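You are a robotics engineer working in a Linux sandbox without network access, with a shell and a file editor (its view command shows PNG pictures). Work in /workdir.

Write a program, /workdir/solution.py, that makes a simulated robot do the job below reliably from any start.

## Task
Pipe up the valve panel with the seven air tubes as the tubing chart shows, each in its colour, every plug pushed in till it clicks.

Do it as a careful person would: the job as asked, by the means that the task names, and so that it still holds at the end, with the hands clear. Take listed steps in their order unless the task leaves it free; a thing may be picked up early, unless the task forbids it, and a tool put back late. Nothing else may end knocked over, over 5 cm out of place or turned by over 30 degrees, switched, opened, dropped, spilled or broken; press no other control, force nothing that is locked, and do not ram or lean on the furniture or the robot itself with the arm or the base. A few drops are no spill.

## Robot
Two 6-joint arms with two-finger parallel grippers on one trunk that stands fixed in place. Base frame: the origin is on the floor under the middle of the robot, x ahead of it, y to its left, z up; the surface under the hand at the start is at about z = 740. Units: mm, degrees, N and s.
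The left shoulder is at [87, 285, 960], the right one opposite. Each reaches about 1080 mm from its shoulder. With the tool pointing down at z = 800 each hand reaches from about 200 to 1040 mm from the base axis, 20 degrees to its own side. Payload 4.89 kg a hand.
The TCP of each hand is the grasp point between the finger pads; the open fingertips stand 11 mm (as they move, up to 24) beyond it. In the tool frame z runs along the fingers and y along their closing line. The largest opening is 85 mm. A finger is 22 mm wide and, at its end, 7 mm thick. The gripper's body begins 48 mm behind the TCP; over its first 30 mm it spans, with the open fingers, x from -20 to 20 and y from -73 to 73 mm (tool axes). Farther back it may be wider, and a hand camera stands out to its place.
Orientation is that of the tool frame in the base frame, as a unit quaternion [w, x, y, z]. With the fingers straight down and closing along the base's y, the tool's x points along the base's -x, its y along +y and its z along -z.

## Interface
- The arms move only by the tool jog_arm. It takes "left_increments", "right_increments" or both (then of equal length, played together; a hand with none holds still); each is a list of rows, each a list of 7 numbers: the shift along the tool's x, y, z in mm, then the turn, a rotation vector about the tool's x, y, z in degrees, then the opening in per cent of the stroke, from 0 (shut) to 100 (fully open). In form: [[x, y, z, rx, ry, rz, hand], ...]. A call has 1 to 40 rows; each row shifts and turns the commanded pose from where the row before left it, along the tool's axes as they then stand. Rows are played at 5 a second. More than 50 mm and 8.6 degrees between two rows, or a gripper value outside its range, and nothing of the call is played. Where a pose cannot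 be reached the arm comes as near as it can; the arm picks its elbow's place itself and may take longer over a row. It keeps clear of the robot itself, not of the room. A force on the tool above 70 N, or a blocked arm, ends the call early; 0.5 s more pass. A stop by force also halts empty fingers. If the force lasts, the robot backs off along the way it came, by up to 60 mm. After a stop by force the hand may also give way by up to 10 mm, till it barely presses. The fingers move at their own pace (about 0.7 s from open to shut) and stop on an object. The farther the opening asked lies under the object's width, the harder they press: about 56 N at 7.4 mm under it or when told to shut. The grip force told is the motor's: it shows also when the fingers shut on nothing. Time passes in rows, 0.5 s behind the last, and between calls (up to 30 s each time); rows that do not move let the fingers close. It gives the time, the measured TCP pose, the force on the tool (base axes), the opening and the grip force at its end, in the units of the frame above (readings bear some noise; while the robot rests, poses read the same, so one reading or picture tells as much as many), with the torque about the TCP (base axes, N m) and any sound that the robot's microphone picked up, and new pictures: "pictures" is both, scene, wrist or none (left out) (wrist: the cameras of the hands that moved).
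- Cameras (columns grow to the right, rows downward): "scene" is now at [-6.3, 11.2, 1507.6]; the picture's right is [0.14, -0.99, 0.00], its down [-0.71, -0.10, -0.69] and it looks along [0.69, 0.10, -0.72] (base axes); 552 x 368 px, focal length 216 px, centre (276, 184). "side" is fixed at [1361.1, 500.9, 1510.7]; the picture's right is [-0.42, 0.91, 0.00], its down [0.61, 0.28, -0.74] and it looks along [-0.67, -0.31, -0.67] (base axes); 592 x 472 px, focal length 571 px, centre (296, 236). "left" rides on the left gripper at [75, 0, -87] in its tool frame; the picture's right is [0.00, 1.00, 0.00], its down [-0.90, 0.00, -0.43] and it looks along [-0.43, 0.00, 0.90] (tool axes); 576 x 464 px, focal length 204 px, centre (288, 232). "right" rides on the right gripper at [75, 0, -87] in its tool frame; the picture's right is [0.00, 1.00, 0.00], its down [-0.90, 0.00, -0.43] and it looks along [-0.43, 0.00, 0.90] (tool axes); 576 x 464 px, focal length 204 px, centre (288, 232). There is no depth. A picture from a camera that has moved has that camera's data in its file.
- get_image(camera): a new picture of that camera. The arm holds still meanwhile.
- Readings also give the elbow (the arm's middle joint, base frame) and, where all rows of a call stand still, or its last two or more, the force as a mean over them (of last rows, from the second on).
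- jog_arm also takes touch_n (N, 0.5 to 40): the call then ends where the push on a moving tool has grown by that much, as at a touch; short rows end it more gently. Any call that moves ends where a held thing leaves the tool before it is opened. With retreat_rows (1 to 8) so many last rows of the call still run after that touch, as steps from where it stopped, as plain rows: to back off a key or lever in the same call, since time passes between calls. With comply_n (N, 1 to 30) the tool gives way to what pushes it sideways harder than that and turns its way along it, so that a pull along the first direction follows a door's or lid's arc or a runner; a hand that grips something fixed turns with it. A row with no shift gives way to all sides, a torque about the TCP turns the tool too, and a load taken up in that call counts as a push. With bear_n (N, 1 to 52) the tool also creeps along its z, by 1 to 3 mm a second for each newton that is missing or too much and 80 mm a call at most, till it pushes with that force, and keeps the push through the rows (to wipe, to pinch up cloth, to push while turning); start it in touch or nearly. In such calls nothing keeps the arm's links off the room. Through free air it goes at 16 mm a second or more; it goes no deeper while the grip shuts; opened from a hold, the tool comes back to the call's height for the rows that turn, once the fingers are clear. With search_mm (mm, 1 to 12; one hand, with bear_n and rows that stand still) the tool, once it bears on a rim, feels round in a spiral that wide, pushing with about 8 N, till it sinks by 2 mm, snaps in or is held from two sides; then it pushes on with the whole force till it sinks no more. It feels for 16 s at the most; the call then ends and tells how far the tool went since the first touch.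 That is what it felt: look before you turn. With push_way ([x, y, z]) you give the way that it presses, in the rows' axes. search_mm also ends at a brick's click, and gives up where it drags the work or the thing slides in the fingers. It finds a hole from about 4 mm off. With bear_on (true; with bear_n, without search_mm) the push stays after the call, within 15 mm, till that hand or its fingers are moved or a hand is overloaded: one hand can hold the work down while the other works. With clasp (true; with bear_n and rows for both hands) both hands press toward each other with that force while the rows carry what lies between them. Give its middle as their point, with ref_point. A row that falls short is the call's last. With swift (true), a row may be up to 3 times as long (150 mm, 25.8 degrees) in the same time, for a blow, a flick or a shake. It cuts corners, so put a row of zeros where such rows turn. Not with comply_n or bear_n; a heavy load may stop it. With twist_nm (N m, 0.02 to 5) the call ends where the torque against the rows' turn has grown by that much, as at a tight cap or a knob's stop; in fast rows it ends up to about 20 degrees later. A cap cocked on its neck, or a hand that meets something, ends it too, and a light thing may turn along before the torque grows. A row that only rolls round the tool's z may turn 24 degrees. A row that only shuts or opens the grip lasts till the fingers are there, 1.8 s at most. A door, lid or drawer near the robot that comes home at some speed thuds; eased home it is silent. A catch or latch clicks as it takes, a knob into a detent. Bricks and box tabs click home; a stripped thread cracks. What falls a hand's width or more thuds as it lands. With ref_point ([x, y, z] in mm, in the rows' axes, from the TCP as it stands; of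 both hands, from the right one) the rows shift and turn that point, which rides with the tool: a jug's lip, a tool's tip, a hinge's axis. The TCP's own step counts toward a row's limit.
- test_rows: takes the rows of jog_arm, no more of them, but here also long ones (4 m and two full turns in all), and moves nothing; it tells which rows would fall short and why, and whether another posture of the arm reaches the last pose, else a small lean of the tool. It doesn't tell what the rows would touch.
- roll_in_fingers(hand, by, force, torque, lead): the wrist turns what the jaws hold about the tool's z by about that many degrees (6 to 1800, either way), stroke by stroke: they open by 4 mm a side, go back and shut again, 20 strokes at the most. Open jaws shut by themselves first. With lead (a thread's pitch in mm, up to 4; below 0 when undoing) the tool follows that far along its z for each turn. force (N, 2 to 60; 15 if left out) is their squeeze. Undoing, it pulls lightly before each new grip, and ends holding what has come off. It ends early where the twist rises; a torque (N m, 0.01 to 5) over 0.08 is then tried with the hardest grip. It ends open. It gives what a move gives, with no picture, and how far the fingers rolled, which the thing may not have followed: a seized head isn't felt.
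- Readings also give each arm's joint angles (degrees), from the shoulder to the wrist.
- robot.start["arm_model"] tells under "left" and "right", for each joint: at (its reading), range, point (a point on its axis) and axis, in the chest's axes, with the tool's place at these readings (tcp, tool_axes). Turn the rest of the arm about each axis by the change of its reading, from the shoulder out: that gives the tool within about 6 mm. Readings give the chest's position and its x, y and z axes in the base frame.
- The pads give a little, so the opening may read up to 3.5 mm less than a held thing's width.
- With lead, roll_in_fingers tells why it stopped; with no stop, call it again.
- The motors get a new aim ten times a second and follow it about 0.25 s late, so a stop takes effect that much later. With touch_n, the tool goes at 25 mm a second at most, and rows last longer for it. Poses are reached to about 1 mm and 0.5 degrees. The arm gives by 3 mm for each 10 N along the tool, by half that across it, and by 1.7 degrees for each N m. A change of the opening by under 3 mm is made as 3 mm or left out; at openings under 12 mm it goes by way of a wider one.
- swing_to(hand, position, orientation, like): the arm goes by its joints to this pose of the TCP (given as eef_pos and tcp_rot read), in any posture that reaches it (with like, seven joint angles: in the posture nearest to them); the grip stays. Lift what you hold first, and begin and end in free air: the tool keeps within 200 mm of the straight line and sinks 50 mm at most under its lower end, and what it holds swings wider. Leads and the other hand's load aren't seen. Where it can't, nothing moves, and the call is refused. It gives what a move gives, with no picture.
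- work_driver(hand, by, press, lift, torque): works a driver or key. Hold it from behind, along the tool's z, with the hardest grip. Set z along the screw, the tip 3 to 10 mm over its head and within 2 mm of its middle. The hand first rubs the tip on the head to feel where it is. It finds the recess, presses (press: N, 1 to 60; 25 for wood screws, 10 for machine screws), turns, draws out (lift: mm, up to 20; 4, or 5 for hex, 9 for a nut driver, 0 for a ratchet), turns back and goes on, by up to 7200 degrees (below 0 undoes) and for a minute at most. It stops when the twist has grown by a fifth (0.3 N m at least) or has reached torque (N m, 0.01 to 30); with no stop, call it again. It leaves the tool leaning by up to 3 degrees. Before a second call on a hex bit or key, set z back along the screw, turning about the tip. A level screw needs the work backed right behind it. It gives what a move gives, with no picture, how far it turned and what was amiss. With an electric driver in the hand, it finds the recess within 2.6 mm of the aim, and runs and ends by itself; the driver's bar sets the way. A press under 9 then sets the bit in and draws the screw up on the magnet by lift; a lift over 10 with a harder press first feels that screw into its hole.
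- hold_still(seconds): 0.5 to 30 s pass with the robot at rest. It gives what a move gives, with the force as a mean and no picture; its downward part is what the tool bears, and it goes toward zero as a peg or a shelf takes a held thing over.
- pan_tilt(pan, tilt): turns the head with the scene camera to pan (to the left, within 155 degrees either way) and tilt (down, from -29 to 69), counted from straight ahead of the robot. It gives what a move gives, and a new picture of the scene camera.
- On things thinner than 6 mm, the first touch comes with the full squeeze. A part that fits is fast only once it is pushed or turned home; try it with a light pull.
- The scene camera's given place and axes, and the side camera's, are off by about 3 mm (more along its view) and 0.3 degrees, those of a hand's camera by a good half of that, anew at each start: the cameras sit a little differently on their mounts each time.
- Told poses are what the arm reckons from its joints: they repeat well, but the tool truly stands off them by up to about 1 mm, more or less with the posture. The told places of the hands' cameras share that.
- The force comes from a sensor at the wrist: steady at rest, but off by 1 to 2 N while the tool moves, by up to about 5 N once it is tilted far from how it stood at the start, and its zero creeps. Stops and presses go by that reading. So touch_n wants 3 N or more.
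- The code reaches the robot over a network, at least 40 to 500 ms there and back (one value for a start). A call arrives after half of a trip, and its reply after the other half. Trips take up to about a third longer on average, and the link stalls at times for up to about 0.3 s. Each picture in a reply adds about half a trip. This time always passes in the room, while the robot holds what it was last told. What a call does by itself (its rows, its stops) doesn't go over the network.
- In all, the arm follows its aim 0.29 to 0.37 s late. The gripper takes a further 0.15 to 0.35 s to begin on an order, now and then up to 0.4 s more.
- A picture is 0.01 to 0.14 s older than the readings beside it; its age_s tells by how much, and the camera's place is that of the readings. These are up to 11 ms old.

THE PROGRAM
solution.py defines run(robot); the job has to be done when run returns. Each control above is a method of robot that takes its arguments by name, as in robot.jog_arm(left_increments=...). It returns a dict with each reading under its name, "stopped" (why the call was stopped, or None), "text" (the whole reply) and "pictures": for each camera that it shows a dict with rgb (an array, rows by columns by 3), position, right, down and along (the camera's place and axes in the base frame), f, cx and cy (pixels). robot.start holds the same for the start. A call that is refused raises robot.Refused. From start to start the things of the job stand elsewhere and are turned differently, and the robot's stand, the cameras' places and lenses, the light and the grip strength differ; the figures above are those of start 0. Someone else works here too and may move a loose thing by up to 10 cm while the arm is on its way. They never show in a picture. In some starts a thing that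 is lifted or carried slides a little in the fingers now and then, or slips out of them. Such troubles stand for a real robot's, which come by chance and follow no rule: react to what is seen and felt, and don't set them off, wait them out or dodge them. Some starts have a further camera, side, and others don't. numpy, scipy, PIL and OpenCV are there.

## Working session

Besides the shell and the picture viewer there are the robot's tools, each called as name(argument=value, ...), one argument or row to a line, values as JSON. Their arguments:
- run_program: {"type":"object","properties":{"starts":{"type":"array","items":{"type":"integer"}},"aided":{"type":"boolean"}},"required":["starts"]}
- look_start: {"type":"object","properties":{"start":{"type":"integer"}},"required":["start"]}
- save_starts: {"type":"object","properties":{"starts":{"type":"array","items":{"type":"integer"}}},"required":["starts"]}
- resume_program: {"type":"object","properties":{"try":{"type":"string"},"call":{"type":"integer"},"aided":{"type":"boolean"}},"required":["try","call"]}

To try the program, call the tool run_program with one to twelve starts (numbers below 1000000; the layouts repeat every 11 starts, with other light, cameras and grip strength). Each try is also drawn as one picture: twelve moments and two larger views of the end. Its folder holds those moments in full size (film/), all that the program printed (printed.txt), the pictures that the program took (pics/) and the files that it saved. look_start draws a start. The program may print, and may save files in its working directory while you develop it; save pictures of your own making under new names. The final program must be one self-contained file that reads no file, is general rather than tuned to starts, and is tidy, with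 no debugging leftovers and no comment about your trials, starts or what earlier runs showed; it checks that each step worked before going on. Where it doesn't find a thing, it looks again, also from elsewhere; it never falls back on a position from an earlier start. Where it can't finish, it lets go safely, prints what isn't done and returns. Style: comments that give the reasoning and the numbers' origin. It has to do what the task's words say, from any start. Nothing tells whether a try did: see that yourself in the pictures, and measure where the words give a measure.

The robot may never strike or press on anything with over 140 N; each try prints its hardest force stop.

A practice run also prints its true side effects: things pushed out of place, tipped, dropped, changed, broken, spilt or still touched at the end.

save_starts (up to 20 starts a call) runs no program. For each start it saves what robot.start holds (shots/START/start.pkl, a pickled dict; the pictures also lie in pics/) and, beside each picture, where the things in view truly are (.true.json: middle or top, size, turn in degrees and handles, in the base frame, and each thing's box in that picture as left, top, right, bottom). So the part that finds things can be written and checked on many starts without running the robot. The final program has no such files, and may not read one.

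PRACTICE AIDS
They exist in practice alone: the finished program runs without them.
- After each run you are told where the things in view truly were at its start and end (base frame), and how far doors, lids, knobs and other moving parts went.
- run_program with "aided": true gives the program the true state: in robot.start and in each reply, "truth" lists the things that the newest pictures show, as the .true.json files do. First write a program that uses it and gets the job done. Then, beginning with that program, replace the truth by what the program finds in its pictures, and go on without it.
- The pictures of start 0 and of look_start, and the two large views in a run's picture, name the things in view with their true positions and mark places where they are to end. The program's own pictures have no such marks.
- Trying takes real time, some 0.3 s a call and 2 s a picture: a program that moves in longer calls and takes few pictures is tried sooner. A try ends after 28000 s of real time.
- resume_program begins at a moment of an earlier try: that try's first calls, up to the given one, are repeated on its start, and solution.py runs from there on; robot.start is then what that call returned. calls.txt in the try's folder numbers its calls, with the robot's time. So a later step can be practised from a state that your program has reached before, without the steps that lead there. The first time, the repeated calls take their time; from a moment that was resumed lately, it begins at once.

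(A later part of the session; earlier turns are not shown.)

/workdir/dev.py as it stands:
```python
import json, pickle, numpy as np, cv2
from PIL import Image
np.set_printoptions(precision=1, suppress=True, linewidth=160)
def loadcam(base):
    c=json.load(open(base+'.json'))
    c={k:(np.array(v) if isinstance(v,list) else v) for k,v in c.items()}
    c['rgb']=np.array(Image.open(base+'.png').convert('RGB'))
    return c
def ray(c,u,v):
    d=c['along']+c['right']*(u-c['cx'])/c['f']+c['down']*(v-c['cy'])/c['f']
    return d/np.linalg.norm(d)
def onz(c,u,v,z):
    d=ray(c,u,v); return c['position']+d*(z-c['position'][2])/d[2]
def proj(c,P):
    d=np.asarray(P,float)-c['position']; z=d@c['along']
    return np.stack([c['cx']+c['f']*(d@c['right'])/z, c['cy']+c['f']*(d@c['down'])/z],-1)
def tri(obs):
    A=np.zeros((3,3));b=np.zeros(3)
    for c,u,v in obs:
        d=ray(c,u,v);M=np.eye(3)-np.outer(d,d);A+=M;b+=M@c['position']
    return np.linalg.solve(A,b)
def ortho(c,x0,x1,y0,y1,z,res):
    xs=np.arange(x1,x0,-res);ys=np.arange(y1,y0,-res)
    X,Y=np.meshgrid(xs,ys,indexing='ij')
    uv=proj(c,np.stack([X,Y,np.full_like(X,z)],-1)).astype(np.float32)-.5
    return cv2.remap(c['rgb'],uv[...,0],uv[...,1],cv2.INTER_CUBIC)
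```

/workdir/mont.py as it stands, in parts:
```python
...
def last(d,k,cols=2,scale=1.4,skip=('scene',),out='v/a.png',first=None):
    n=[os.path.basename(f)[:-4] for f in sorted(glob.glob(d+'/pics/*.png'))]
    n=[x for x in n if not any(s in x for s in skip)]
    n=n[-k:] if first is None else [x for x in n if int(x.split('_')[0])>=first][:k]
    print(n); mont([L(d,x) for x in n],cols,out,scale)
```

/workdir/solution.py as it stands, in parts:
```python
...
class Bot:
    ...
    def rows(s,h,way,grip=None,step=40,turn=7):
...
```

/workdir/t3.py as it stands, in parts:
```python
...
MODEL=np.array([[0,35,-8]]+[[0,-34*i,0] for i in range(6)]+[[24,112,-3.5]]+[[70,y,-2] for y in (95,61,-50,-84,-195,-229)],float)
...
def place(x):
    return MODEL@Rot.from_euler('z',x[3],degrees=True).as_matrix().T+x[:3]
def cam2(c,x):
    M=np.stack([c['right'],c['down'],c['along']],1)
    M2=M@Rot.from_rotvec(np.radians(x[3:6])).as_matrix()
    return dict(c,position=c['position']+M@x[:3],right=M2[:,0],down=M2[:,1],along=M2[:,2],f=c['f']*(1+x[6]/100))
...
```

View /workdir/v/a.png

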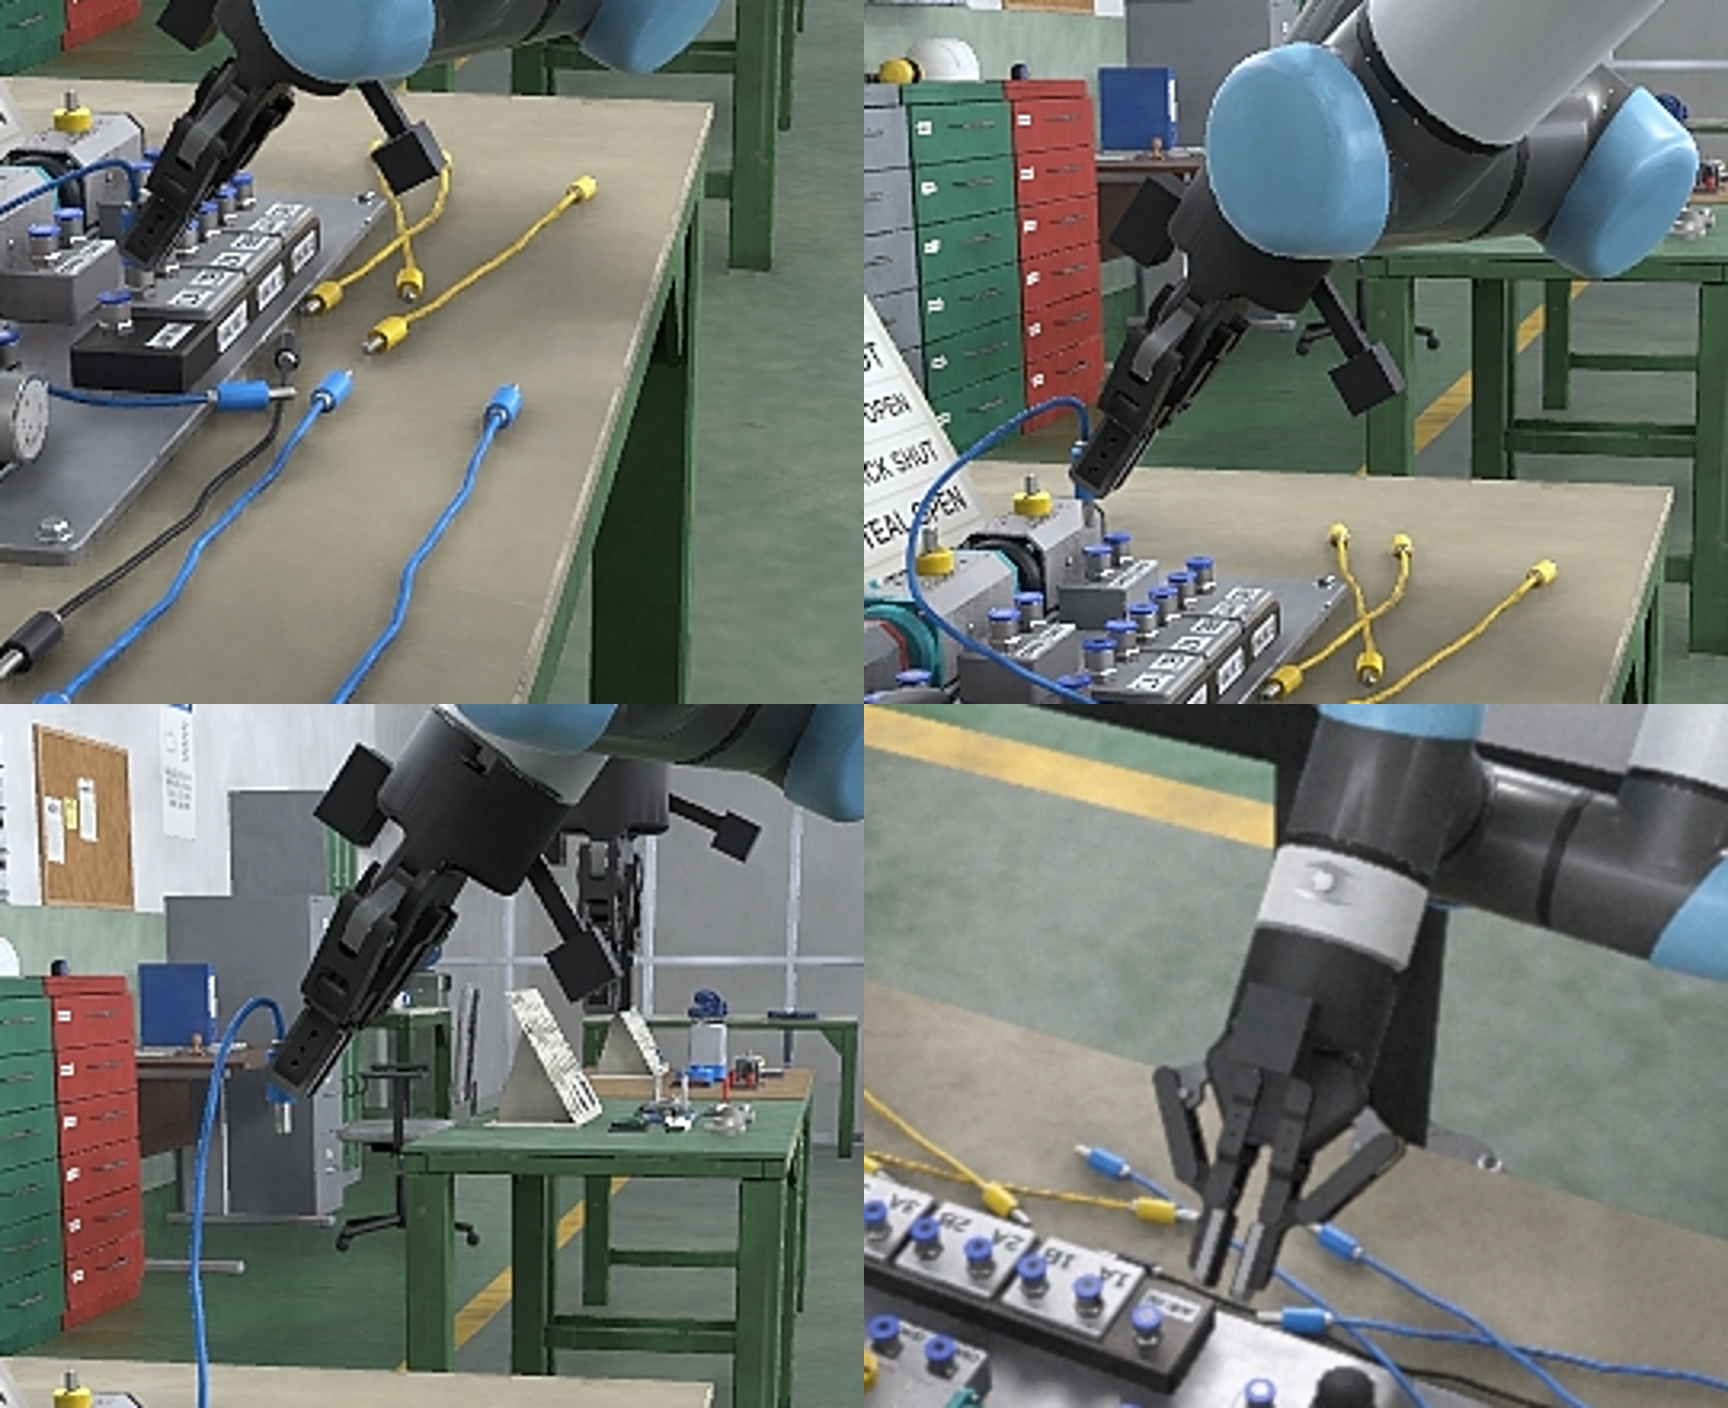

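```bash
cd /workdir; cat > t4.py <<'E'
from dev import *
from t3 import cam2
d='runs/002_start0/pics/'
x=[1.06,-1.16,-0.24,0.06,-0.16,0.17,-0.62]
C={n:cam2(loadcam(d+n+'_left'),np.array(x)) for n in ['002','003','007','009','011','014','015','019']}
off={'002':(0,0),'003':(921,0),'007':(0,742),'009':(921,742),'011':(0,0),'014':(921,0),'015':(0,742),'019':(921,742)}
def o(n,u,v): return (C[n],576-(u-off[n][0])/1.6,464-(v-off[n][1])/1.6)
O=np.array([788.1,147.1,797.3])
def T(name,*obs):
    ob=[o(*a) for a in obs]; P=tri(ob); print(name,P-O,[np.round(proj(c,P)-[u,v],1).tolist() for c,u,v in ob])
T('red shaft top',('002',513,201),('009',1451,996),('011',422,154),('015',311,1079))
T('teal shaft top',('003',1413,201),('007',498,997),('014',1268,337),('015',519,1079))
T('knob top',('002',391,327),('009',1281,1193),('019',1234,1160))
T('gauge centre',('002',397,404),('019',1217,1305),('003',1086,404))
T('plate corner FL bolt',('002',319,457),('009',1188,1341),('011',274,397))
T('plate corner FR bolt',('003',1750,457),('011',877,396))
T('plate BL bolt',('002',354,261),('003',1110,261),('007',119,1054))
T('red top front screw',('009',1413,1042),('002',480,237),('011',385,186))
T('red face screw',('009',1420,1091),('007',229,1093))
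T('chart BL',('002',335,224),('009',1226,1006),('015',187,1146))
T('chart TR',('014',1390,156),('015',566,901))
T('manifold front right top',('007',757,1351),('014',1519,657),('003',1597,452))
T('manifold front left top',('007',246,1351),('015',193,1411),('003',1230,452))
E
python3 t4.py
cat > t5.py <<'E'
from dev import *
from t3 import MODEL, place
import scipy.ndimage as N
for i in range(11):
    pts=[]
    for n in ('side','left','right','scene'):
        c=loadcam(f'shots/{i}/pics/000_{n}')
        rgb=c['rgb'].astype(np.float32); r,g,b=rgb[...,0],rgb[...,1],rgb[...,2]
        m=(b-np.maximum(r,g)>35)&((g-r)/(b-r+1e-3)<0.33)
        k,lab,st,ce=cv2.connectedComponentsWithStats(m.astype(np.uint8))
        for j in range(1,k):
            if st[j,4]>=3:
                p=onz(c,*(ce[j]+.5),795)
                if 650<p[0]<1050 and abs(p[1])<500: pts.append(p[:2])
    pts=np.array(pts); best=None
    for p in pts:
        for j in range(14):
            for a in range(-10,11,1):
                x=np.array([0,0,797,a],float); x[:2]=p-place(x)[j,:2]
                dd=np.linalg.norm(pts[:,None]-place(x)[None,:,:2],axis=2)
                s=np.minimum(dd.min(1),12).sum()+2*np.minimum(dd.min(0),12).sum()
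                if best is None or s<best[0]: best=(s,x,(dd.min(0)<10).sum())
    print(i,len(pts),best[1],best[2])
E
python3 t5.py
```

```text
red shaft top [115.7   78.04  37.98] [[-0.4, -0.9], [-1.0, -1.4], [1.0, 2.7], [0.7, -0.1]]
teal shaft top [119.72 -67.04  36.59] [[0.3, 0.5], [-0.0, -0.1], [0.2, 0.0], [-0.5, -0.3]]
knob top [ 23.31 156.56  23.26] [[-0.3, -0.9], [1.8, 0.4], [-1.5, 0.5]]
gauge centre [ -8.9  158.45 -22.87] [[-0.3, -0.4], [1.3, 1.0], [-0.8, 0.0]]
plate corner FL bolt [-40.24 216.05 -48.21] [[-0.6, -0.6], [-0.1, -0.8], [0.8, 0.9]]
plate corner FR bolt [ -38.57 -313.94  -51.3 ] [[-0.3, 0.2], [0.3, -0.1]]
plate BL bolt [145.74 216.96 -46.99] [[0.1, 0.1], [-0.0, 0.3], [-0.2, -0.5]]
red top front screw [ 97.79 100.14  26.87] [[3.2, 0.3], [-0.8, 1.6], [-1.9, -2.0]]
red face screw [90.04 90.57 -9.34] [[0.0, 0.4], [-0.0, -0.4]]
chart BL [190.32 241.94 -44.98] [[0.2, -1.3], [0.5, -0.0], [-1.3, 1.1]]
chart TR [ 367.25 -158.18  206.06] [[-0.0, 0.1], [0.0, -0.1]]
manifold front right top [ -40.13 -188.99  -27.48] [[-1.2, 0.9], [2.5, -2.6], [-0.8, 0.1]]
manifold front left top [-40.24  55.27 -27.79] [[0.2, -0.5], [-0.7, -0.7], [0.3, 0.4]]
0 62 [787.79 149.43 797.     0.  ] 14
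1 45 [737.53  -1.63 797.     0.  ] 14
2 48 [737.74 -52.93 797.     0.  ] 14
3 36 [787.85 145.76 797.     1.  ] 14
4 50 [738.03  -0.74 797.     0.  ] 14
5 36 [836.3  -52.67 797.     0.  ] 14
6 49 [836.93  97.45 797.     0.  ] 14
7 44 [788.31  49.9  797.     0.  ] 14
8 60 [787.51  47.77 797.     0.  ] 14
9 47 [836.62  98.49 797.     0.  ] 14
10 39 [841.33 143.41 797.     0.  ] 14
```

```bash
cd /workdir; cat > exp/lib2.py <<'E'
import numpy as np, cv2, pickle, time, os
from scipy.spatial.transform import Rotation as Rot
np.set_printoptions(precision=1, suppress=True, linewidth=160)
X,Y,Z=np.eye(3)
SIDE={'left':1,'right':-1}; OTHER={'left':'right','right':'left'}
def unit(v):
    v=np.asarray(v,float); return v/np.linalg.norm(v)
def q2R(q): return Rot.from_quat([q[1],q[2],q[3],q[0]]).as_matrix()
def heading(az): return np.array([np.cos(np.radians(az)),np.sin(np.radians(az)),0])
DOWN=np.diag([-1.,1,-1])
def attitude(az,lean): return Rot.from_euler('yz',[-lean,az],degrees=True).as_matrix()@DOWN
def ik(h,p,R):
    s=SIDE[h]; B=np.array([60,420*s,960.]); z=R[:,2]
    W=p-242*z; r=W-B; rho=np.hypot(r[0],r[1])
    psi=np.arctan2(r[1],r[0])+s*np.arcsin(min(1,134/rho))
    e=heading(np.degrees(psi)); n=np.cross(Z,e)
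    a=unit(np.cross(z,n)); P4=W-100*a+127*s*n
    u,v=(P4-B)@e,P4[2]-960; D=np.hypot(u,v)
    j6=np.degrees(np.arccos(-s*n@z)); j7=np.degrees(np.arctan2(np.cross(-a,R[:,0])@z,-a@R[:,0]))
    return D,j6,j7,np.degrees(psi),W,P4
class Bot:
    def __init__(s,robot):
        s.r=robot; s.last=robot.start; s.log=[]; s.cmd={}; s.ang={}; s.gap={}
        for h in SIDE:
            p,R=s.pose(h); s.cmd[h]=(p,R); s.gap[h]=85 if robot.start[h+'_gripper_force']<10 else 0
            y=R[:,1]; az=np.degrees(np.arctan2(-y[0],y[1])); s.ang[h]=np.array([az,np.degrees(np.arctan2(R[:,2]@heading(az),-R[2,2]))])
            if s.gap[h]: s.gap[h]=min(85,robot.start[h+'_finger_gap'])
    def pose(s,h): return np.array(s.last[h+'_eef_pos']), q2R(s.last[h+'_tcp_rot'])
    def force(s,h): return np.array(s.last[h+'_contact_force'])
    def move(s,*legs,step=45,turn=8,ease=True,tag='',free=True,**k):
        """legs: dict hand->(p,az,lean[,gap])"""
        hands=sorted({h for l in legs for h in l}); rows={h:[] for h in hands}
        cur={h:[s.cmd[h][0],s.cmd[h][1],s.ang[h]] for h in hands}
        for leg in legs:
            n=1
            for h,t in leg.items():
                da=np.abs(np.array(t[1:3])-cur[h][2])
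                n=max(n,np.linalg.norm(t[0]-cur[h][0])/step,np.hypot(*da)/turn)
                if len(t)>3: s.gap[h]=t[3]
            n=int(np.ceil(n*(1.5 if ease and n>1 else 1)))
            u=np.arange(1,n+1)/n
            if ease: u=u*u*(3-2*u)
            for h in hands:
                p0,R0,a0=cur[h]; t=leg.get(h,(p0,*a0)); p1=np.asarray(t[0],float); a1=np.array(t[1:3],float)
                pp,RR=p0,R0
                for w in u:
                    p=p0+(p1-p0)*w; R=attitude(*(a0+(a1-a0)*w))
                    rows[h].append([*map(float,RR.T@(p-pp)),*map(float,np.degrees(Rot.from_matrix(RR.T@R).as_rotvec())),float(s.gap[h]/.85)])
                    pp,RR=p,R
                cur[h]=[pp,RR,a1]
        N=len(rows[hands[0]])
        for i in range(0,N,40):
            kk=dict(k)
            if i+40<N: kk.pop('pictures',None)
            s.last=s.r.jog_arm(**{h+'_increments':rows[h][i:i+40] for h in hands},**kk); s.log.append(s.last)
            if s.last['stopped']: break
        for h in hands:
            p,R=s.pose(h); e=p-cur[h][0]
            if s.last['stopped'] or (free and np.linalg.norm(e)>3): s.cmd[h]=(p,R)
            else: s.cmd[h]=(cur[h][0]+(e*.5 if free else 0),cur[h][1])
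            y=s.cmd[h][1][:,1]; az=np.degrees(np.arctan2(-y[0],y[1])); az+=360*np.round((cur[h][2][0]-az)/360); R=s.cmd[h][1]
            s.ang[h]=np.array([az,np.degrees(np.arctan2(R[:,2]@heading(az),-R[2,2]))])
            print(f'#{len(s.log)}',tag,h,'t',s.last['time'],p,'err',e,s.ang[h],'F',s.force(h),'gap',s.last[h+'_finger_gap'],s.last.get('heard',''),(s.last['stopped'] or '')[:90])
        return s.last
    def here(s,h,d=0,gap=None):
        t=(s.cmd[h][0]+d,*s.ang[h]); return t if gap is None else (*t,gap)
    def pic(s,c):
        if c=='side' and c not in s.r.start['pictures']: return
        o=s.r.get_image(camera=c); s.log.append(o); s.last=o; return o['pictures'][c]
    def save(s):
        pickle.dump(s.log,open('log.pkl','wb'))
E
cat > exp/p1.py <<'E'
PORT={'IN':(0,35,-8),'OUT':(24,112,-3.5),'RO':(70,95,-2),'RS':(70,61,-2),'TO':(70,-50,-2),'TS':(70,-84,-2),'BO':(70,-195,-2),'BS':(70,-229,-2)}
for i,n in enumerate(['1A','1B','2A','2B','3A','3B']): PORT[n]=(0,-34*i,0)
AL=35
def run(robot):
    b=Bot(robot)
    try: job(b,robot)
    finally: b.save()
def job(b,robot):
    O=np.array([738.,-3,797])
    dt=np.array([np.sin(np.radians(AL)),0,np.cos(np.radians(AL))]); St=np.array([0,0,12])+8*dt
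    T0=robot.start['truth']
    lying=[]
    for i,t in enumerate(T0):
        if 'air tube' in t['name'] and i+2<len(T0) and 'plug' in T0[i+2]['name']:
            ends=[]
            for p in T0[i+1:i+3]:
                c=np.array(p['centre']); k=min(t['corners'],key=lambda q:np.linalg.norm(c-q)); d=c-k; d[2]=0; d=unit(d)
                ends.append((c-7*d,d))
            lying.append((t['name'].split()[0],ends))
    def near(col,p):
        L=[t for t in b.last['truth'] if t['name']==col+' tube plug']
        t=min(L,key=lambda t:np.linalg.norm(t['centre']-p)); print('   truth',t['centre'],t['tilt'],t['yaw'],'expected',p); return np.array(t['centre'])
    AZ={'left':-45,'right':45}
    def grab(h,col,exp):
        az=AZ[h]; f=heading(az); R=attitude(az,AL)
        b.move({h:(exp-R@St-60*f+10*Z,az,AL,60)},pictures='wrist',tag='look')
        near(col,exp); b.pic(h); S=near(col,exp)+7*Z; b.pic('side')
        b.move({h:(S-R@St-30*f,az,AL,45)},pictures='wrist',tag='look2'); S=near(col,S)+7*Z
        b.move({h:(S-R@St,az,AL)},step=15,pictures='wrist',tag='in'); near(col,S)
        b.move({h:b.here(h,gap=0)},pictures='wrist',tag='shut')
        c=near(col,S); p,R=b.pose(h); print('   in hand',R.T@(c-p)-7*dt,St)
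        return R.T@(c-p)+19*dt
    for col,pl,pr,azl,azr in [('yellow','TS','3B',-75,10),('blue','TO','3A',-75,10),('yellow','2B','BS',-15,70),('blue','2A','BO',-15,70),('black','OUT','IN',-15,40)]:
        i=[c for c,e in lying].index(col); ends=lying.pop(i)[1]
        A='right' if col=='yellow' else 'left'; B=OTHER[A]; s=SIDE[A]
        S,d=max(ends,key=lambda e:s*e[0][1])
        az=np.degrees(np.arctan2(-d[1],-d[0]))
        b.move({A:(np.array([S[0],S[1],900]),az,0,35),B:(np.array([O[0]-150,-s*300,980]),AZ[B],AL,60)},pictures='wrist',tag='over')
        b.move({A:(np.array([S[0],S[1],775]),az,0)},pictures='wrist',tag='low')
        b.move({A:(np.array([S[0],S[1],760]),az,0)},step=3,ease=False,touch_n=5,tag='touch')
        b.move({A:b.here(A,gap=0)},tag='shut')
        b.move({A:b.here(A,Z*200-d*70)},{A:b.here(A,Z*370-d*170)},step=35,tag='lift')
        H=np.array([O[0]-130,O[1]-60,850])
        pA=H-75*heading(AZ[A])+Z*280
        b.move({A:(pA,AZ[A],AL)},step=30,tag='station')
        tip={}
        tip[B]=grab(B,col,H)
        pB=b.cmd[B][0]
        b.move({B:(pB+Z*100,AZ[B],AL),A:(pB+Z*170+s*Y*150,AZ[A],AL)},{B:(pB+Z*215,AZ[B],AL),A:(pB+Z*60+s*Y*130,AZ[A],AL)},tag='seesaw',pictures='wrist'); b.pic('side')
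        b.move({A:b.here(A,gap=60)},tag='release',pictures='wrist')
        tip[A]=grab(A,col,H+s*Y*55)
        az={'left':azl,'right':azr}; P={'left':O+PORT[pl],'right':O+PORT[pr]}
        G={h:P[h]-attitude(az[h],AL)@tip[h] for h in SIDE}
        b.move({h:(G[h]+Z*150-X*110,(az[h]+AZ[h])/2,AL) for h in SIDE},{h:(G[h]+Z*130,az[h],AL) for h in SIDE},pictures='wrist',tag='above'); b.pic('side')
        b.move({h:(G[h]+Z*8,az[h],AL) for h in SIDE},pictures='wrist',tag='hover'); b.pic('side')
        for h in SIDE:
            b.move({h:(G[h]-Z*11,az[h],AL)},step=5,ease=False,free=False,pictures='wrist',tag='probe')
            print('   depth',G[h]-b.pose(h)[0]); near(col,P[h])
            if (G[h]-b.pose(h)[0])[2]>2.5:
                o=b.move({h:(G[h]-Z*50,az[h],AL)},step=5,ease=False,free=False,touch_n=30,pictures='wrist',tag='push')
            else:
                b.move({h:(G[h]-Z*2,az[h],AL)},step=5,ease=False,free=False,tag='ease')
                R=b.cmd[h][1]
                o=b.last=robot.jog_arm(**{h+'_increments':[[0]*7]*3},bear_n=42,search_mm=5,push_way=[float(v) for v in R.T@-Z],pictures='wrist'); b.log.append(o)
                b.cmd[h]=b.pose(h); print('   search',o['time'],o['stopped'],o.get('heard'),np.degrees(Rot.from_matrix(b.pose(h)[1]@R.T).as_rotvec()))
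            print('   depth',G[h]-b.pose(h)[0]); near(col,P[h])
        b.move({h:b.here(h,gap=22) for h in SIDE},tag='open')
        b.move({h:b.here(h,-heading(az[h])*45+Z*25) for h in SIDE},{h:b.here(h,-heading(az[h])*150+Z*150) for h in SIDE},step=30,pictures='wrist',tag='back'); b.pic('side')
E
cat exp/lib2.py exp/p1.py > solution.py
cat > t6.py <<'E'
exec(open('exp/lib2.py').read()); exec(open('exp/p1.py').read())
print(ik('left',np.array([584.,18.1,763.8]),attitude(-90,55)@np.diag([-1,-1,1])), ik('left',np.array([722.5,-4.3,817.5]),attitude(0,35)))
for O in ([838,147,797],[838,-53,797],[738,147,797],[738,-53,797]):
    print(O)
    for h,ports in (('left',['OUT','RO','RS','TO','TS','2A','2B']),('right',['IN','1A','1B','3A','3B','BO','BS'])):
        for p in ports:
            row=[]
            for az in (0,15,30,45,60,75,90):
                R=attitude(-SIDE[h]*az,35); G=np.array(O)+PORT[p]-R@np.array([19.5,0,40])
                row.append(max(ik(h,G+Z*dz,R)[0] for dz in(-15,130)))
            print('  ',h,p,np.round(row))
E
python3 t6.py
```

```text
(np.float64(453.9960116545826), np.float64(35.68498919796517), np.float64(-102.84351288555821), np.float64(-7.450378666422294), array([584. , 216.3, 902.6]), array([503. , 355. , 884.4])) (np.float64(575.6020369838354), np.float64(105.38279903638978), np.float64(-23.13607971968019), np.float64(-27.54714544756752), array([ 583.7,   -4.3, 1015.7]), array([567.1, 147.6, 963. ]))
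[838, 147, 797]
   left OUT [599. 595. 602. 619. 646. 682. 724.]
   left RO [648. 644. 650. 667. 693. 728. 769.]
   left RS [656. 651. 656. 671. 696. 729. 770.]
   left TO [695. 685. 685. 696. 716. 745. 783.]
   left TS [710. 699. 697. 706. 725. 753. 790.]
   left 2A [641. 630. 628. 636. 655. 684. 720.]
   left 2B [658. 645. 641. 649. 666. 693. 728.]
   right IN [791. 771. 761. 759. 768. 787. 814.]
   right 1A [769. 750. 741. 741. 751. 770. 799.]
   right 1B [747. 729. 721. 722. 733. 754. 784.]
   right 3A [687. 672. 667. 672. 687. 711. 745.]
   right 3B [669. 655. 651. 657. 674. 700. 734.]
   right BO [716. 705. 703. 711. 730. 757. 793.]
   right BS [701. 691. 691. 700. 720. 749. 786.]
[838, -53, 797]
   left OUT [671. 659. 657. 665. 683. 711. 747.]
   left RO [719. 707. 705. 714. 732. 759. 795.]
   left RS [735. 723. 719. 726. 743. 769. 804.]
   left TO [795. 779. 773. 776. 788. 811. 842.]
   left TS [816. 799. 791. 793. 805. 826. 856.]
   left 2A [752. 734. 725. 726. 737. 758. 787.]
   left 2B [774. 755. 745. 745. 755. 774. 803.]
   right IN [670. 656. 651. 657. 673. 699. 734.]
   right 1A [654. 641. 638. 646. 663. 691. 726.]
   right 1B [638. 626. 625. 634. 653. 682. 719.]
   right 3A [597. 590. 593. 607. 631. 664. 704.]
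   right 3B [587. 581. 586. 601. 627. 661. 703.]
   right BO [646. 642. 649. 666. 692. 728. 769.]
   right BS [639. 637. 645. 663. 691. 728. 770.]
[738, 147, 797]
   left OUT [504. 499. 505. 522. 549. 586. 629.]
   left RO [552. 547. 553. 569. 595. 631. 673.]
   left RS [563. 556. 559. 574. 599. 633. 674.]
   left TO [606. 595. 593. 602. 621. 650. 688.]
   left TS [623. 610. 606. 614. 632. 659. 695.]
   left 2A [556. 542. 538. 545. 562. 590. 627.]
   left 2B [574. 559. 553. 559. 574. 600. 636.]
   right IN [721. 699. 686. 682. 689. 705. 731.]
   right 1A [697. 676. 664. 662. 669. 687. 714.]
   right 1B [674. 653. 642. 641. 650. 669. 697.]
   right 3A [607. 590. 582. 585. 598. 621. 654.]
   right 3B [587. 571. 564. 568. 583. 608. 642.]
   right BO [630. 617. 613. 620. 637. 663. 699.]
   right BS [613. 601. 599. 607. 626. 654. 691.]
[738, -53, 797]
   left OUT [585. 571. 567. 573. 590. 617. 653.]
   left RO [633. 619. 616. 622. 639. 665. 701.]
   left RS [651. 636. 631. 636. 651. 677. 711.]
   left TO [718. 699. 690. 691. 702. 723. 753.]
   left TS [740. 721. 711. 710. 720. 739. 768.]
   left 2A [679. 659. 647. 645. 654. 673. 701.]
   left 2B [703. 682. 669. 667. 674. 691. 718.]
   right IN [588. 571. 565. 569. 583. 608. 642.]
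   right 1A [570. 555. 550. 555. 571. 598. 633.]
   right 1B [552. 538. 534. 542. 560. 588. 625.]
   right 3A [506. 497. 498. 511. 535. 568. 609.]
   right 3B [493. 486. 490. 505. 530. 565. 607.]
   right BO [551. 546. 552. 568. 595. 631. 673.]
   right BS [542. 539. 547. 565. 594. 631. 674.]
```

run_program(
  starts=[1],
  aided=true,
)

```text
start 1: the program ran to its end; ended at 350 s after 166 calls; force stops 3, the hardest at 116 N; side effects: none; picture: runs/009_start1/film.png
truly, at the start (base frame, mm): black air tube middle [673.0, 137.0, 743.0]; black tube plug middle [673.0, 304.0, 746.0], turned -93.0 degrees; black tube plug middle [673.0, -30.0, 746.0], turned -24.0 degrees; blue air tube middle [640.0, 191.0, 743.0]; blue tube plug middle [648.0, 358.0, 746.0], turned -156.0 degrees; blue tube plug middle [632.0, 24.0, 746.0], turned -16.0 degrees; yellow air tube middle [674.0, -300.0, 743.0]; yellow tube plug middle [631.0, -139.0, 746.0], turned 5.0 degrees; yellow tube plug middle [723.0, -460.0, 746.0], turned -155.0 degrees; blue air tube middle [587.0, 164.0, 743.0]; blue tube plug middle [590.0, 331.0, 746.0], turned -154.0 degrees; blue tube plug middle [584.0, -3.0, 746.0], turned -15.0 degrees; yellow air tube middle [595.0, -214.0, 743.0]; yellow tube plug middle [626.0, -50.0, 746.0], turned -24.0 degrees; yellow tube plug middle [564.0, -378.0, 746.0], turned -179.0 degrees; blue air tube middle [553.0, 196.0, 743.0]
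truly, at the end (base frame, mm): black air tube middle [762.0, 80.0, 884.0]; black tube plug middle [762.0, 109.0, 798.0], turned -84.0 degrees; black tube plug middle [738.0, 32.0, 794.0], turned -50.0 degrees; blue air tube middle [759.0, -102.0, 858.0]; blue tube plug middle [809.0, -52.0, 810.0], turned -135.0 degrees; blue tube plug middle [738.0, -139.0, 802.0], turned -78.0 degrees; yellow air tube middle [734.0, -108.0, 842.0]; yellow tube plug middle [808.0, -87.0, 800.0], turned -163.0 degrees; yellow tube plug middle [738.0, -173.0, 807.0], turned -110.0 degrees; blue air tube middle [594.0, 148.0, 744.0]; blue tube plug middle [587.0, 315.0, 747.0], turned -175.0 degrees; blue tube plug middle [599.0, -19.0, 746.0], turned 0.0 degrees; yellow air tube middle [796.0, -191.0, 817.0]; yellow tube plug middle [738.0, -105.0, 802.0], turned -107.0 degrees; yellow tube plug middle [761.0, -269.0, 755.0], turned -102.0 degrees; blue air tube middle [553.0, 198.0, 743.0]
 825.0] 18 -122.0 expected [608.  -8. 850.]
#152 look2 left t 321.3 [591.2   5.5 849.6] err [ 0.3  0.4 -0.2] [-45.  35.] F [ 0.1  0.5 -1.6] gap 45.2  
   truth [617.0, -21.0, 825.0] 18 -122.0 expected [617. -21. 832.]
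#153 in left t 323.0 [612.6 -15.8 849.7] err [ 0.5  0.3 -0.1] [-45.  35.] F [ 0.5  0.5 -1.5] gap 45.2  
   truth [617.0, -21.0, 824.0] 17 -122.0 expected [617. -21. 832.]
#154 shut left t 325.1 [612.5 -15.8 849.7] err [ 0.1  0.2 -0.1] [-45.  35.] F [ 0.7  0.6 -1.7] gap 12.7  
   truth [618.0, -20.0, 823.0] 5 -114.0 expected [617. -21. 832.]
   in hand [ 5.7  0.9 20.1] [ 4.6  0.  18.6]
#155 above left t 328.2 [755.2 109.7 969. ] err [ 0.1 -0.3 -0.2] [-15.  35.] F [ 0.7  0.7 -1.9] gap 12.7  
#155 above right t 328.2 [732.8  28.4 962.4] err [ 0.9  0.1 -0.1] [40. 35.] F [-0.3  1.3  0.7] gap 12.7  
#157 hover left t 330.7 [754.7 109.1 846.8] err [-0.4 -0.9 -0.4] [-15.  35.] F [ 1.2  0.3 -1.8] gap 12.7  
#157 hover right t 330.7 [732.4  27.5 840. ] err [ 0.5 -0.8 -0.5] [40. 35.] F [-0.2  2.4  1.3] gap 12.7  
#159 probe left t 332.9 [754.2 109.7 838.3] err [-0.9 -0.3 10.1] [-15.  35.] F [-5.   1.9 17.3] gap 12.7  
   depth [0.9 0.3 0.9]
   truth [762.0, 109.0, 811.0] 5 -85.0 expected [762.  109.  793.5]
#160 ease left t 334.3 [754.6 109.6 838.3] err [-0.5 -0.4  1.1] [-15.  35.] F [-1.5  0.6  2.6] gap 12.7  
   search 340.3 stopped in row 3 (left hand): it sank and bears again, or is held from two sides; the commanded pose is now the measured one snap [-1.2 -5.  -0.1]
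   depth [ 2.  -0.1 15.4]
   truth [762.0, 109.0, 798.0] 1 -84.0 expected [762.  109.  793.5]
#162 probe right t 342.1 [732.   27.8 825.2] err [ 0.1 -0.5  3.7] [40. 35.] F [-1.7  0.8  8.8] gap 12.7  
   depth [-0.1  0.5  7.3]
   truth [738.0, 32.0, 801.0] 1 -50.0 expected [738.  32. 789.]
#163 push right t 344.1 [732.1  27.8 818.8] err [ 0.2 -0.5 36.3] [40.  35.6] F [0.9 1.9 1.5] gap 12.7 snap stopped in row 6 (right hand): the force on the tool changed by as much as was asked; the 
   depth [-0.2  0.5 13.7]
   truth [738.0, 32.0, 794.0] 1 -50.0 expected [738.  32. 789.]
#164 open left t 346.0 [753.4 109.9 822.8] err [ 0.3 -0.2 -1. ] [-15.  35.] F [ 1.3  0.1 -1.8] gap 22.4  
#164 open right t 346.0 [732.   27.8 818.3] err [-0.1  0.  -0.5] [40.  35.6] F [-0.1  1.9  0.9] gap 22.4  
#165 back left t 349.3 [609.8 149.6 973. ] err [ 1.4  0.8 -0.3] [-15.  35.] F [ 1.5 -0.2 -2.1] gap 22.4  
#165 back right t 349.3 [618.3 -67.4 970.1] err [1.2 1.2 1.6] [40.  35.6] F [-0.3  1.5  0.7] gap 22.4
```

```bash
cd /workdir; cut -c1-190 runs/009_start1/printed.txt | head -75
```

```text
#1 over left t 4.8 [587.7 300.9 979.9] err [-0.3  0.9 -0.1] [-45.  35.] F [ 0.3  0.  -0.9] gap 60.3  
#1 over right t 4.8 [ 721.1 -453.7  899.9] err [ 0.  -0.4 -0.1] [105.9   0. ] F [-1.1 -0.2  0.6] gap 34.8  
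#2 low right t 7.0 [ 721.1 -452.5  774.8] err [ 0.   0.8 -0.2] [105.9   0. ] F [-0.3  0.   0.8] gap 34.8  
#3 touch right t 9.1 [ 721.1 -453.2  762.5] err [0.  0.1 2.5] [105.9   0.3] F [ 0.1 -0.1  0.8] gap 34.8  stopped in row 5 (right hand): the force on the tool changed by as much as was asked;
#4 shut right t 10.9 [ 721.4 -452.9  763.8] err [0.3 0.3 1.3] [105.9   0.3] F [1.  0.5 3.3] gap 12.7  
#5 lift right t 15.6 [ 673.1 -288.  1131.6] err [-1.4  1.6 -1.6] [105.9   0.3] F [-0.2  0.2 -0.2] gap 12.7  
#6 station right t 19.3 [ 553.9 -115.2 1128. ] err [-1.1  0.8 -2. ] [45. 35.] F [0.2 0.7 0.7] gap 12.7  
#7 look left t 22.6 [561.3 -15.6 876.6] err [ 0.6  0.1 -1.2] [-45.  35.] F [ 1.   1.1 -0.7] gap 60.3  
   truth [611.0, -66.0, 844.0] 2 -138.0 expected [608. -63. 850.]
   truth [611.0, -66.0, 844.0] 2 -138.0 expected [608. -63. 850.]
#10 look2 left t 25.1 [585.5 -39.3 868.4] err [ 0.6  0.6 -0.4] [-45.  35.] F [ 0.9  0.7 -0.6] gap 45.2  
   truth [610.0, -65.0, 844.0] 2 -138.0 expected [611. -66. 851.]
#11 in left t 26.7 [605.4 -59.4 868.4] err [ 0.3  0.7 -0.4] [-45.  35.] F [ 0.2  0.8 -1. ] gap 45.2  
   truth [610.0, -65.0, 844.0] 2 -138.0 expected [610. -65. 851.]
#12 shut left t 28.7 [605.5 -59.2 868.4] err [ 0.2  0.6 -0.2] [-45.  35.] F [ 0.1  0.8 -1.3] gap 12.7  
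   truth [611.0, -64.0, 844.0] 1 -137.0 expected [610. -65. 851.]
   in hand [ 4.   0.5 18.5] [ 4.6  0.  18.6]
#13 seesaw left t 31.5 [ 605.6  -60.  1083.4] err [ 0.2 -0.5 -0.1] [-45.  35.] F [ 0.9  0.8 -1.5] gap 12.7  
#13 seesaw right t 31.5 [ 606.1 -189.5  928. ] err [ 0.7 -0.  -0.5] [45. 35.] F [-1.   1.7  1. ] gap 12.7  
#15 release right t 34.1 [ 606.1 -189.7  928. ] err [ 0.4 -0.2 -0.3] [45. 35.] F [-0.9  1.8  1.5] gap 60.3  
#16 look right t 35.8 [ 561.3 -166.1  877.5] err [ 0.6 -0.8 -0.3] [45. 35.] F [-0.4  1.5  0.8] gap 60.3  
   truth [609.0, -102.0, 831.0] 22 -68.0 expected [ 608. -118.  850.]
   truth [609.0, -102.0, 831.0] 22 -68.0 expected [ 608. -118.  850.]
#19 look2 right t 38.5 [ 583.  -128.1  855.5] err [ 0.1 -0.  -0.3] [45. 35.] F [-0.6  1.8  0.4] gap 45.2  
   truth [609.0, -102.0, 831.0] 22 -68.0 expected [ 609. -102.  838.]
#20 in right t 40.1 [ 604.5 -106.9  855.5] err [ 0.4 -0.  -0.3] [45. 35.] F [-0.7  1.9  1. ] gap 45.2  
   truth [609.0, -102.0, 831.0] 22 -68.0 expected [ 609. -102.  838.]
#21 shut right t 42.3 [ 604.4 -106.9  855.4] err [ 0.1 -0.  -0.3] [45. 35.] F [-0.6  1.7  0.9] gap 12.7  
   truth [611.0, -102.0, 829.0] 9 -75.0 expected [ 609. -102.  838.]
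   in hand [ 4.5 -1.  20.6] [ 4.6  0.  18.6]
#22 above left t 45.3 [805.9 -79.2 968.4] err [0.2 0.8 0. ] [-75.  35.] F [ 0.2  0.7 -0.2] gap 12.7  
#22 above right t 45.3 [ 728.7 -172.7  973.3] err [-1.1  0.7  0.9] [10. 35.] F [-0.5  2.2  0.2] gap 12.7  
#24 hover left t 47.8 [805.  -79.9 846.6] err [-0.7  0.1  0.2] [-75.  35.] F [ 0.9  0.8 -0.1] gap 12.7  
#24 hover right t 47.8 [ 730.4 -173.3  851. ] err [0.6 0.1 0.6] [10. 35.] F [-0.4  1.8  0.7] gap 12.7  
#26 probe left t 50.0 [805.3 -80.4 831.6] err [-0.4 -0.4  4.2] [-75.  35.] F [-2.3  1.7  6.8] gap 12.7  
   depth [0.4 0.4 6.8]
   truth [808.0, -87.0, 807.0] 3 -166.0 expected [808. -87. 795.]
#27 push left t 52.1 [805.2 -80.8 823.5] err [-0.5 -0.8 35.1] [-75.   35.8] F [ 0.4 -2.3  2.1] gap 12.7 snap stopped in row 7 (left hand): the force on the tool changed by as much as was ask
   depth [ 0.5  0.8 14.9]
   truth [808.0, -87.0, 800.0] 0 -166.0 expected [808. -87. 795.]
#28 probe right t 53.9 [ 729.8 -173.6  841.8] err [-0.  -0.2 10.4] [10. 35.] F [-5.2  0.8 19.2] gap 12.7  
   depth [0.  0.2 0.6]
   truth [738.0, -173.0, 816.0] 10 -110.0 expected [ 738. -173.  797.]
#29 ease right t 55.4 [ 730.2 -173.6  841.9] err [ 0.4 -0.2  1.5] [10. 35.] F [-0.2  2.   3.1] gap 12.7  
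   search 62.4 stopped in row 3 (right hand): it sank and bears again, or is held from two sides; the commanded pose is now the measured one None [-0.8 -0.1 -1.6]
   depth [0.  0.2 9.8]
   truth [737.0, -173.0, 807.0] 3 -109.0 expected [ 738. -173.  797.]
#31 open left t 64.7 [805.3 -81.1 823.6] err [ 0.1 -0.3  0.1] [-75.   35.8] F [ 0.5  0.5 -0.1] gap 22.4  
#31 open right t 64.7 [ 730.2 -173.9  834.9] err [ 0.4 -0.3  2.3] [10. 35.] F [-0.4  1.9  0.7] gap 22.4  
#32 back left t 68.0 [766.8  62.2 974.4] err [ 0.4 -1.7  0.9] [-75.   35.8] F [ 0.9 -0.1 -0.7] gap 22.4  
#32 back right t 68.0 [ 583.  -199.8  985. ] err [ 0.7 -0.   1.2] [10. 35.] F [-0.2  1.5  0.2] gap 22.4  
#34 over left t 71.6 [645.8 350.4 904.2] err [-1.9 -0.6  4.2] [-92.4  -0.5] F [ 0.3 -0.5 -0.4] gap 35.6  
#34 over right t 71.6 [ 588.4 -300.2  980.5] err [ 0.4 -0.2  0.5] [45. 35.] F [-0.1  2.5  0.4] gap 60.3  
#35 low left t 73.8 [647.8 350.9 774.7] err [ 0.1 -0.1 -0.3] [-92.7   0. ] F [ 0.1  0.1 -0.3] gap 35.6  
#36 touch left t 75.9 [648.3 350.4 762.5] err [ 0.6 -0.6  2.5] [-92.4   0. ] F [0.1 0.2 0.1] gap 35.1  stopped in row 5 (left hand): the force on the tool changed by as much as was asked; th
#37 shut left t 77.7 [648.3 350.7 763.6] err [0.  0.3 1.1] [-92.4   0. ] F [ 1.2 -0.2  2.4] gap 12.7  
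#38 lift left t 82.4 [ 639.2  181.  1132.2] err [-1.   0.3 -0.8] [-92.4   0. ] F [-0.2  0.4 -1.4] gap 12.7  
#39 station left t 85.7 [ 553.4   -9.5 1129.6] err [-1.6  0.5 -0.4] [-45.  35.] F [ 1.   0.8 -1.4] gap 12.7  
#40 look right t 88.2 [ 561.4 -109.9  878.4] err [0.7 0.4 0.6] [45. 35.] F [-0.3  1.7  1.4] gap 60.3  
   truth [610.0, -55.0, 846.0] 3 -42.0 expected [608. -63. 850.]
   truth [610.0, -56.0, 846.0] 2 -42.0 expected [608. -63. 850.]
#43 look2 right t 90.7 [584.4 -82.  871.1] err [0.5 0.1 0.3] [45. 35.] F [0.2 1.5 0.7] gap 45.2  
   truth [609.0, -58.0, 846.0] 2 -43.0 expected [610. -56. 853.]
#44 in right t 92.3 [604.2 -62.8 871. ] err [0.1 0.1 0.2] [45. 35.] F [-0.2  1.8  1.3] gap 45.2  
   truth [609.0, -58.0, 846.0] 2 -43.0 expected [609. -58. 853.]
#45 shut right t 94.5 [604.9 -62.8 870.6] err [ 0.7  0.  -0.3] [45. 35.] F [-0.6  1.1  1. ] gap 12.7  
   truth [610.0, -59.0, 846.0] 0 -44.0 expected [609. -58. 853.]
   in hand [ 5.  -0.9 18. ] [ 4.6  0.  18.6]
#46 seesaw left t 97.3 [603.7  67.1 930.7] err [-0.8 -0.1 -0.1] [-45.  35.] F [ 0.7  0.4 -1.2] gap 12.7  
#46 seesaw right t 97.3 [ 605.   -62.8 1086. ] err [0.5 0.  0.2] [45. 35.] F [0.4 1.7 0.8] gap 12.7  
#48 release left t 99.7 [603.7  67.4 930.8] err [-0.4  0.3  0.1] [-45.  35.] F [ 0.7  0.3 -1. ] gap 60.3  
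#49 look left t 101.4 [560.4  39.4 877.5] err [-0.3  0.1 -0.3] [-45.  35.] F [ 1.3  0.7 -0.8] gap 60.3  
   truth [607.0, -22.0, 833.0] 22 -113.0 expected [608.  -8. 850.]
   truth [607.0, -22.0, 833.0] 22 -113.0 expected [608.  -8. 850.]
#52 look2 left t 104.2 [580.4   4.  857.8] err [-0.5 -0.1 -0. ] [-45.  35.] F [ 0.8  1.2 -0.8] gap 45.5  
```

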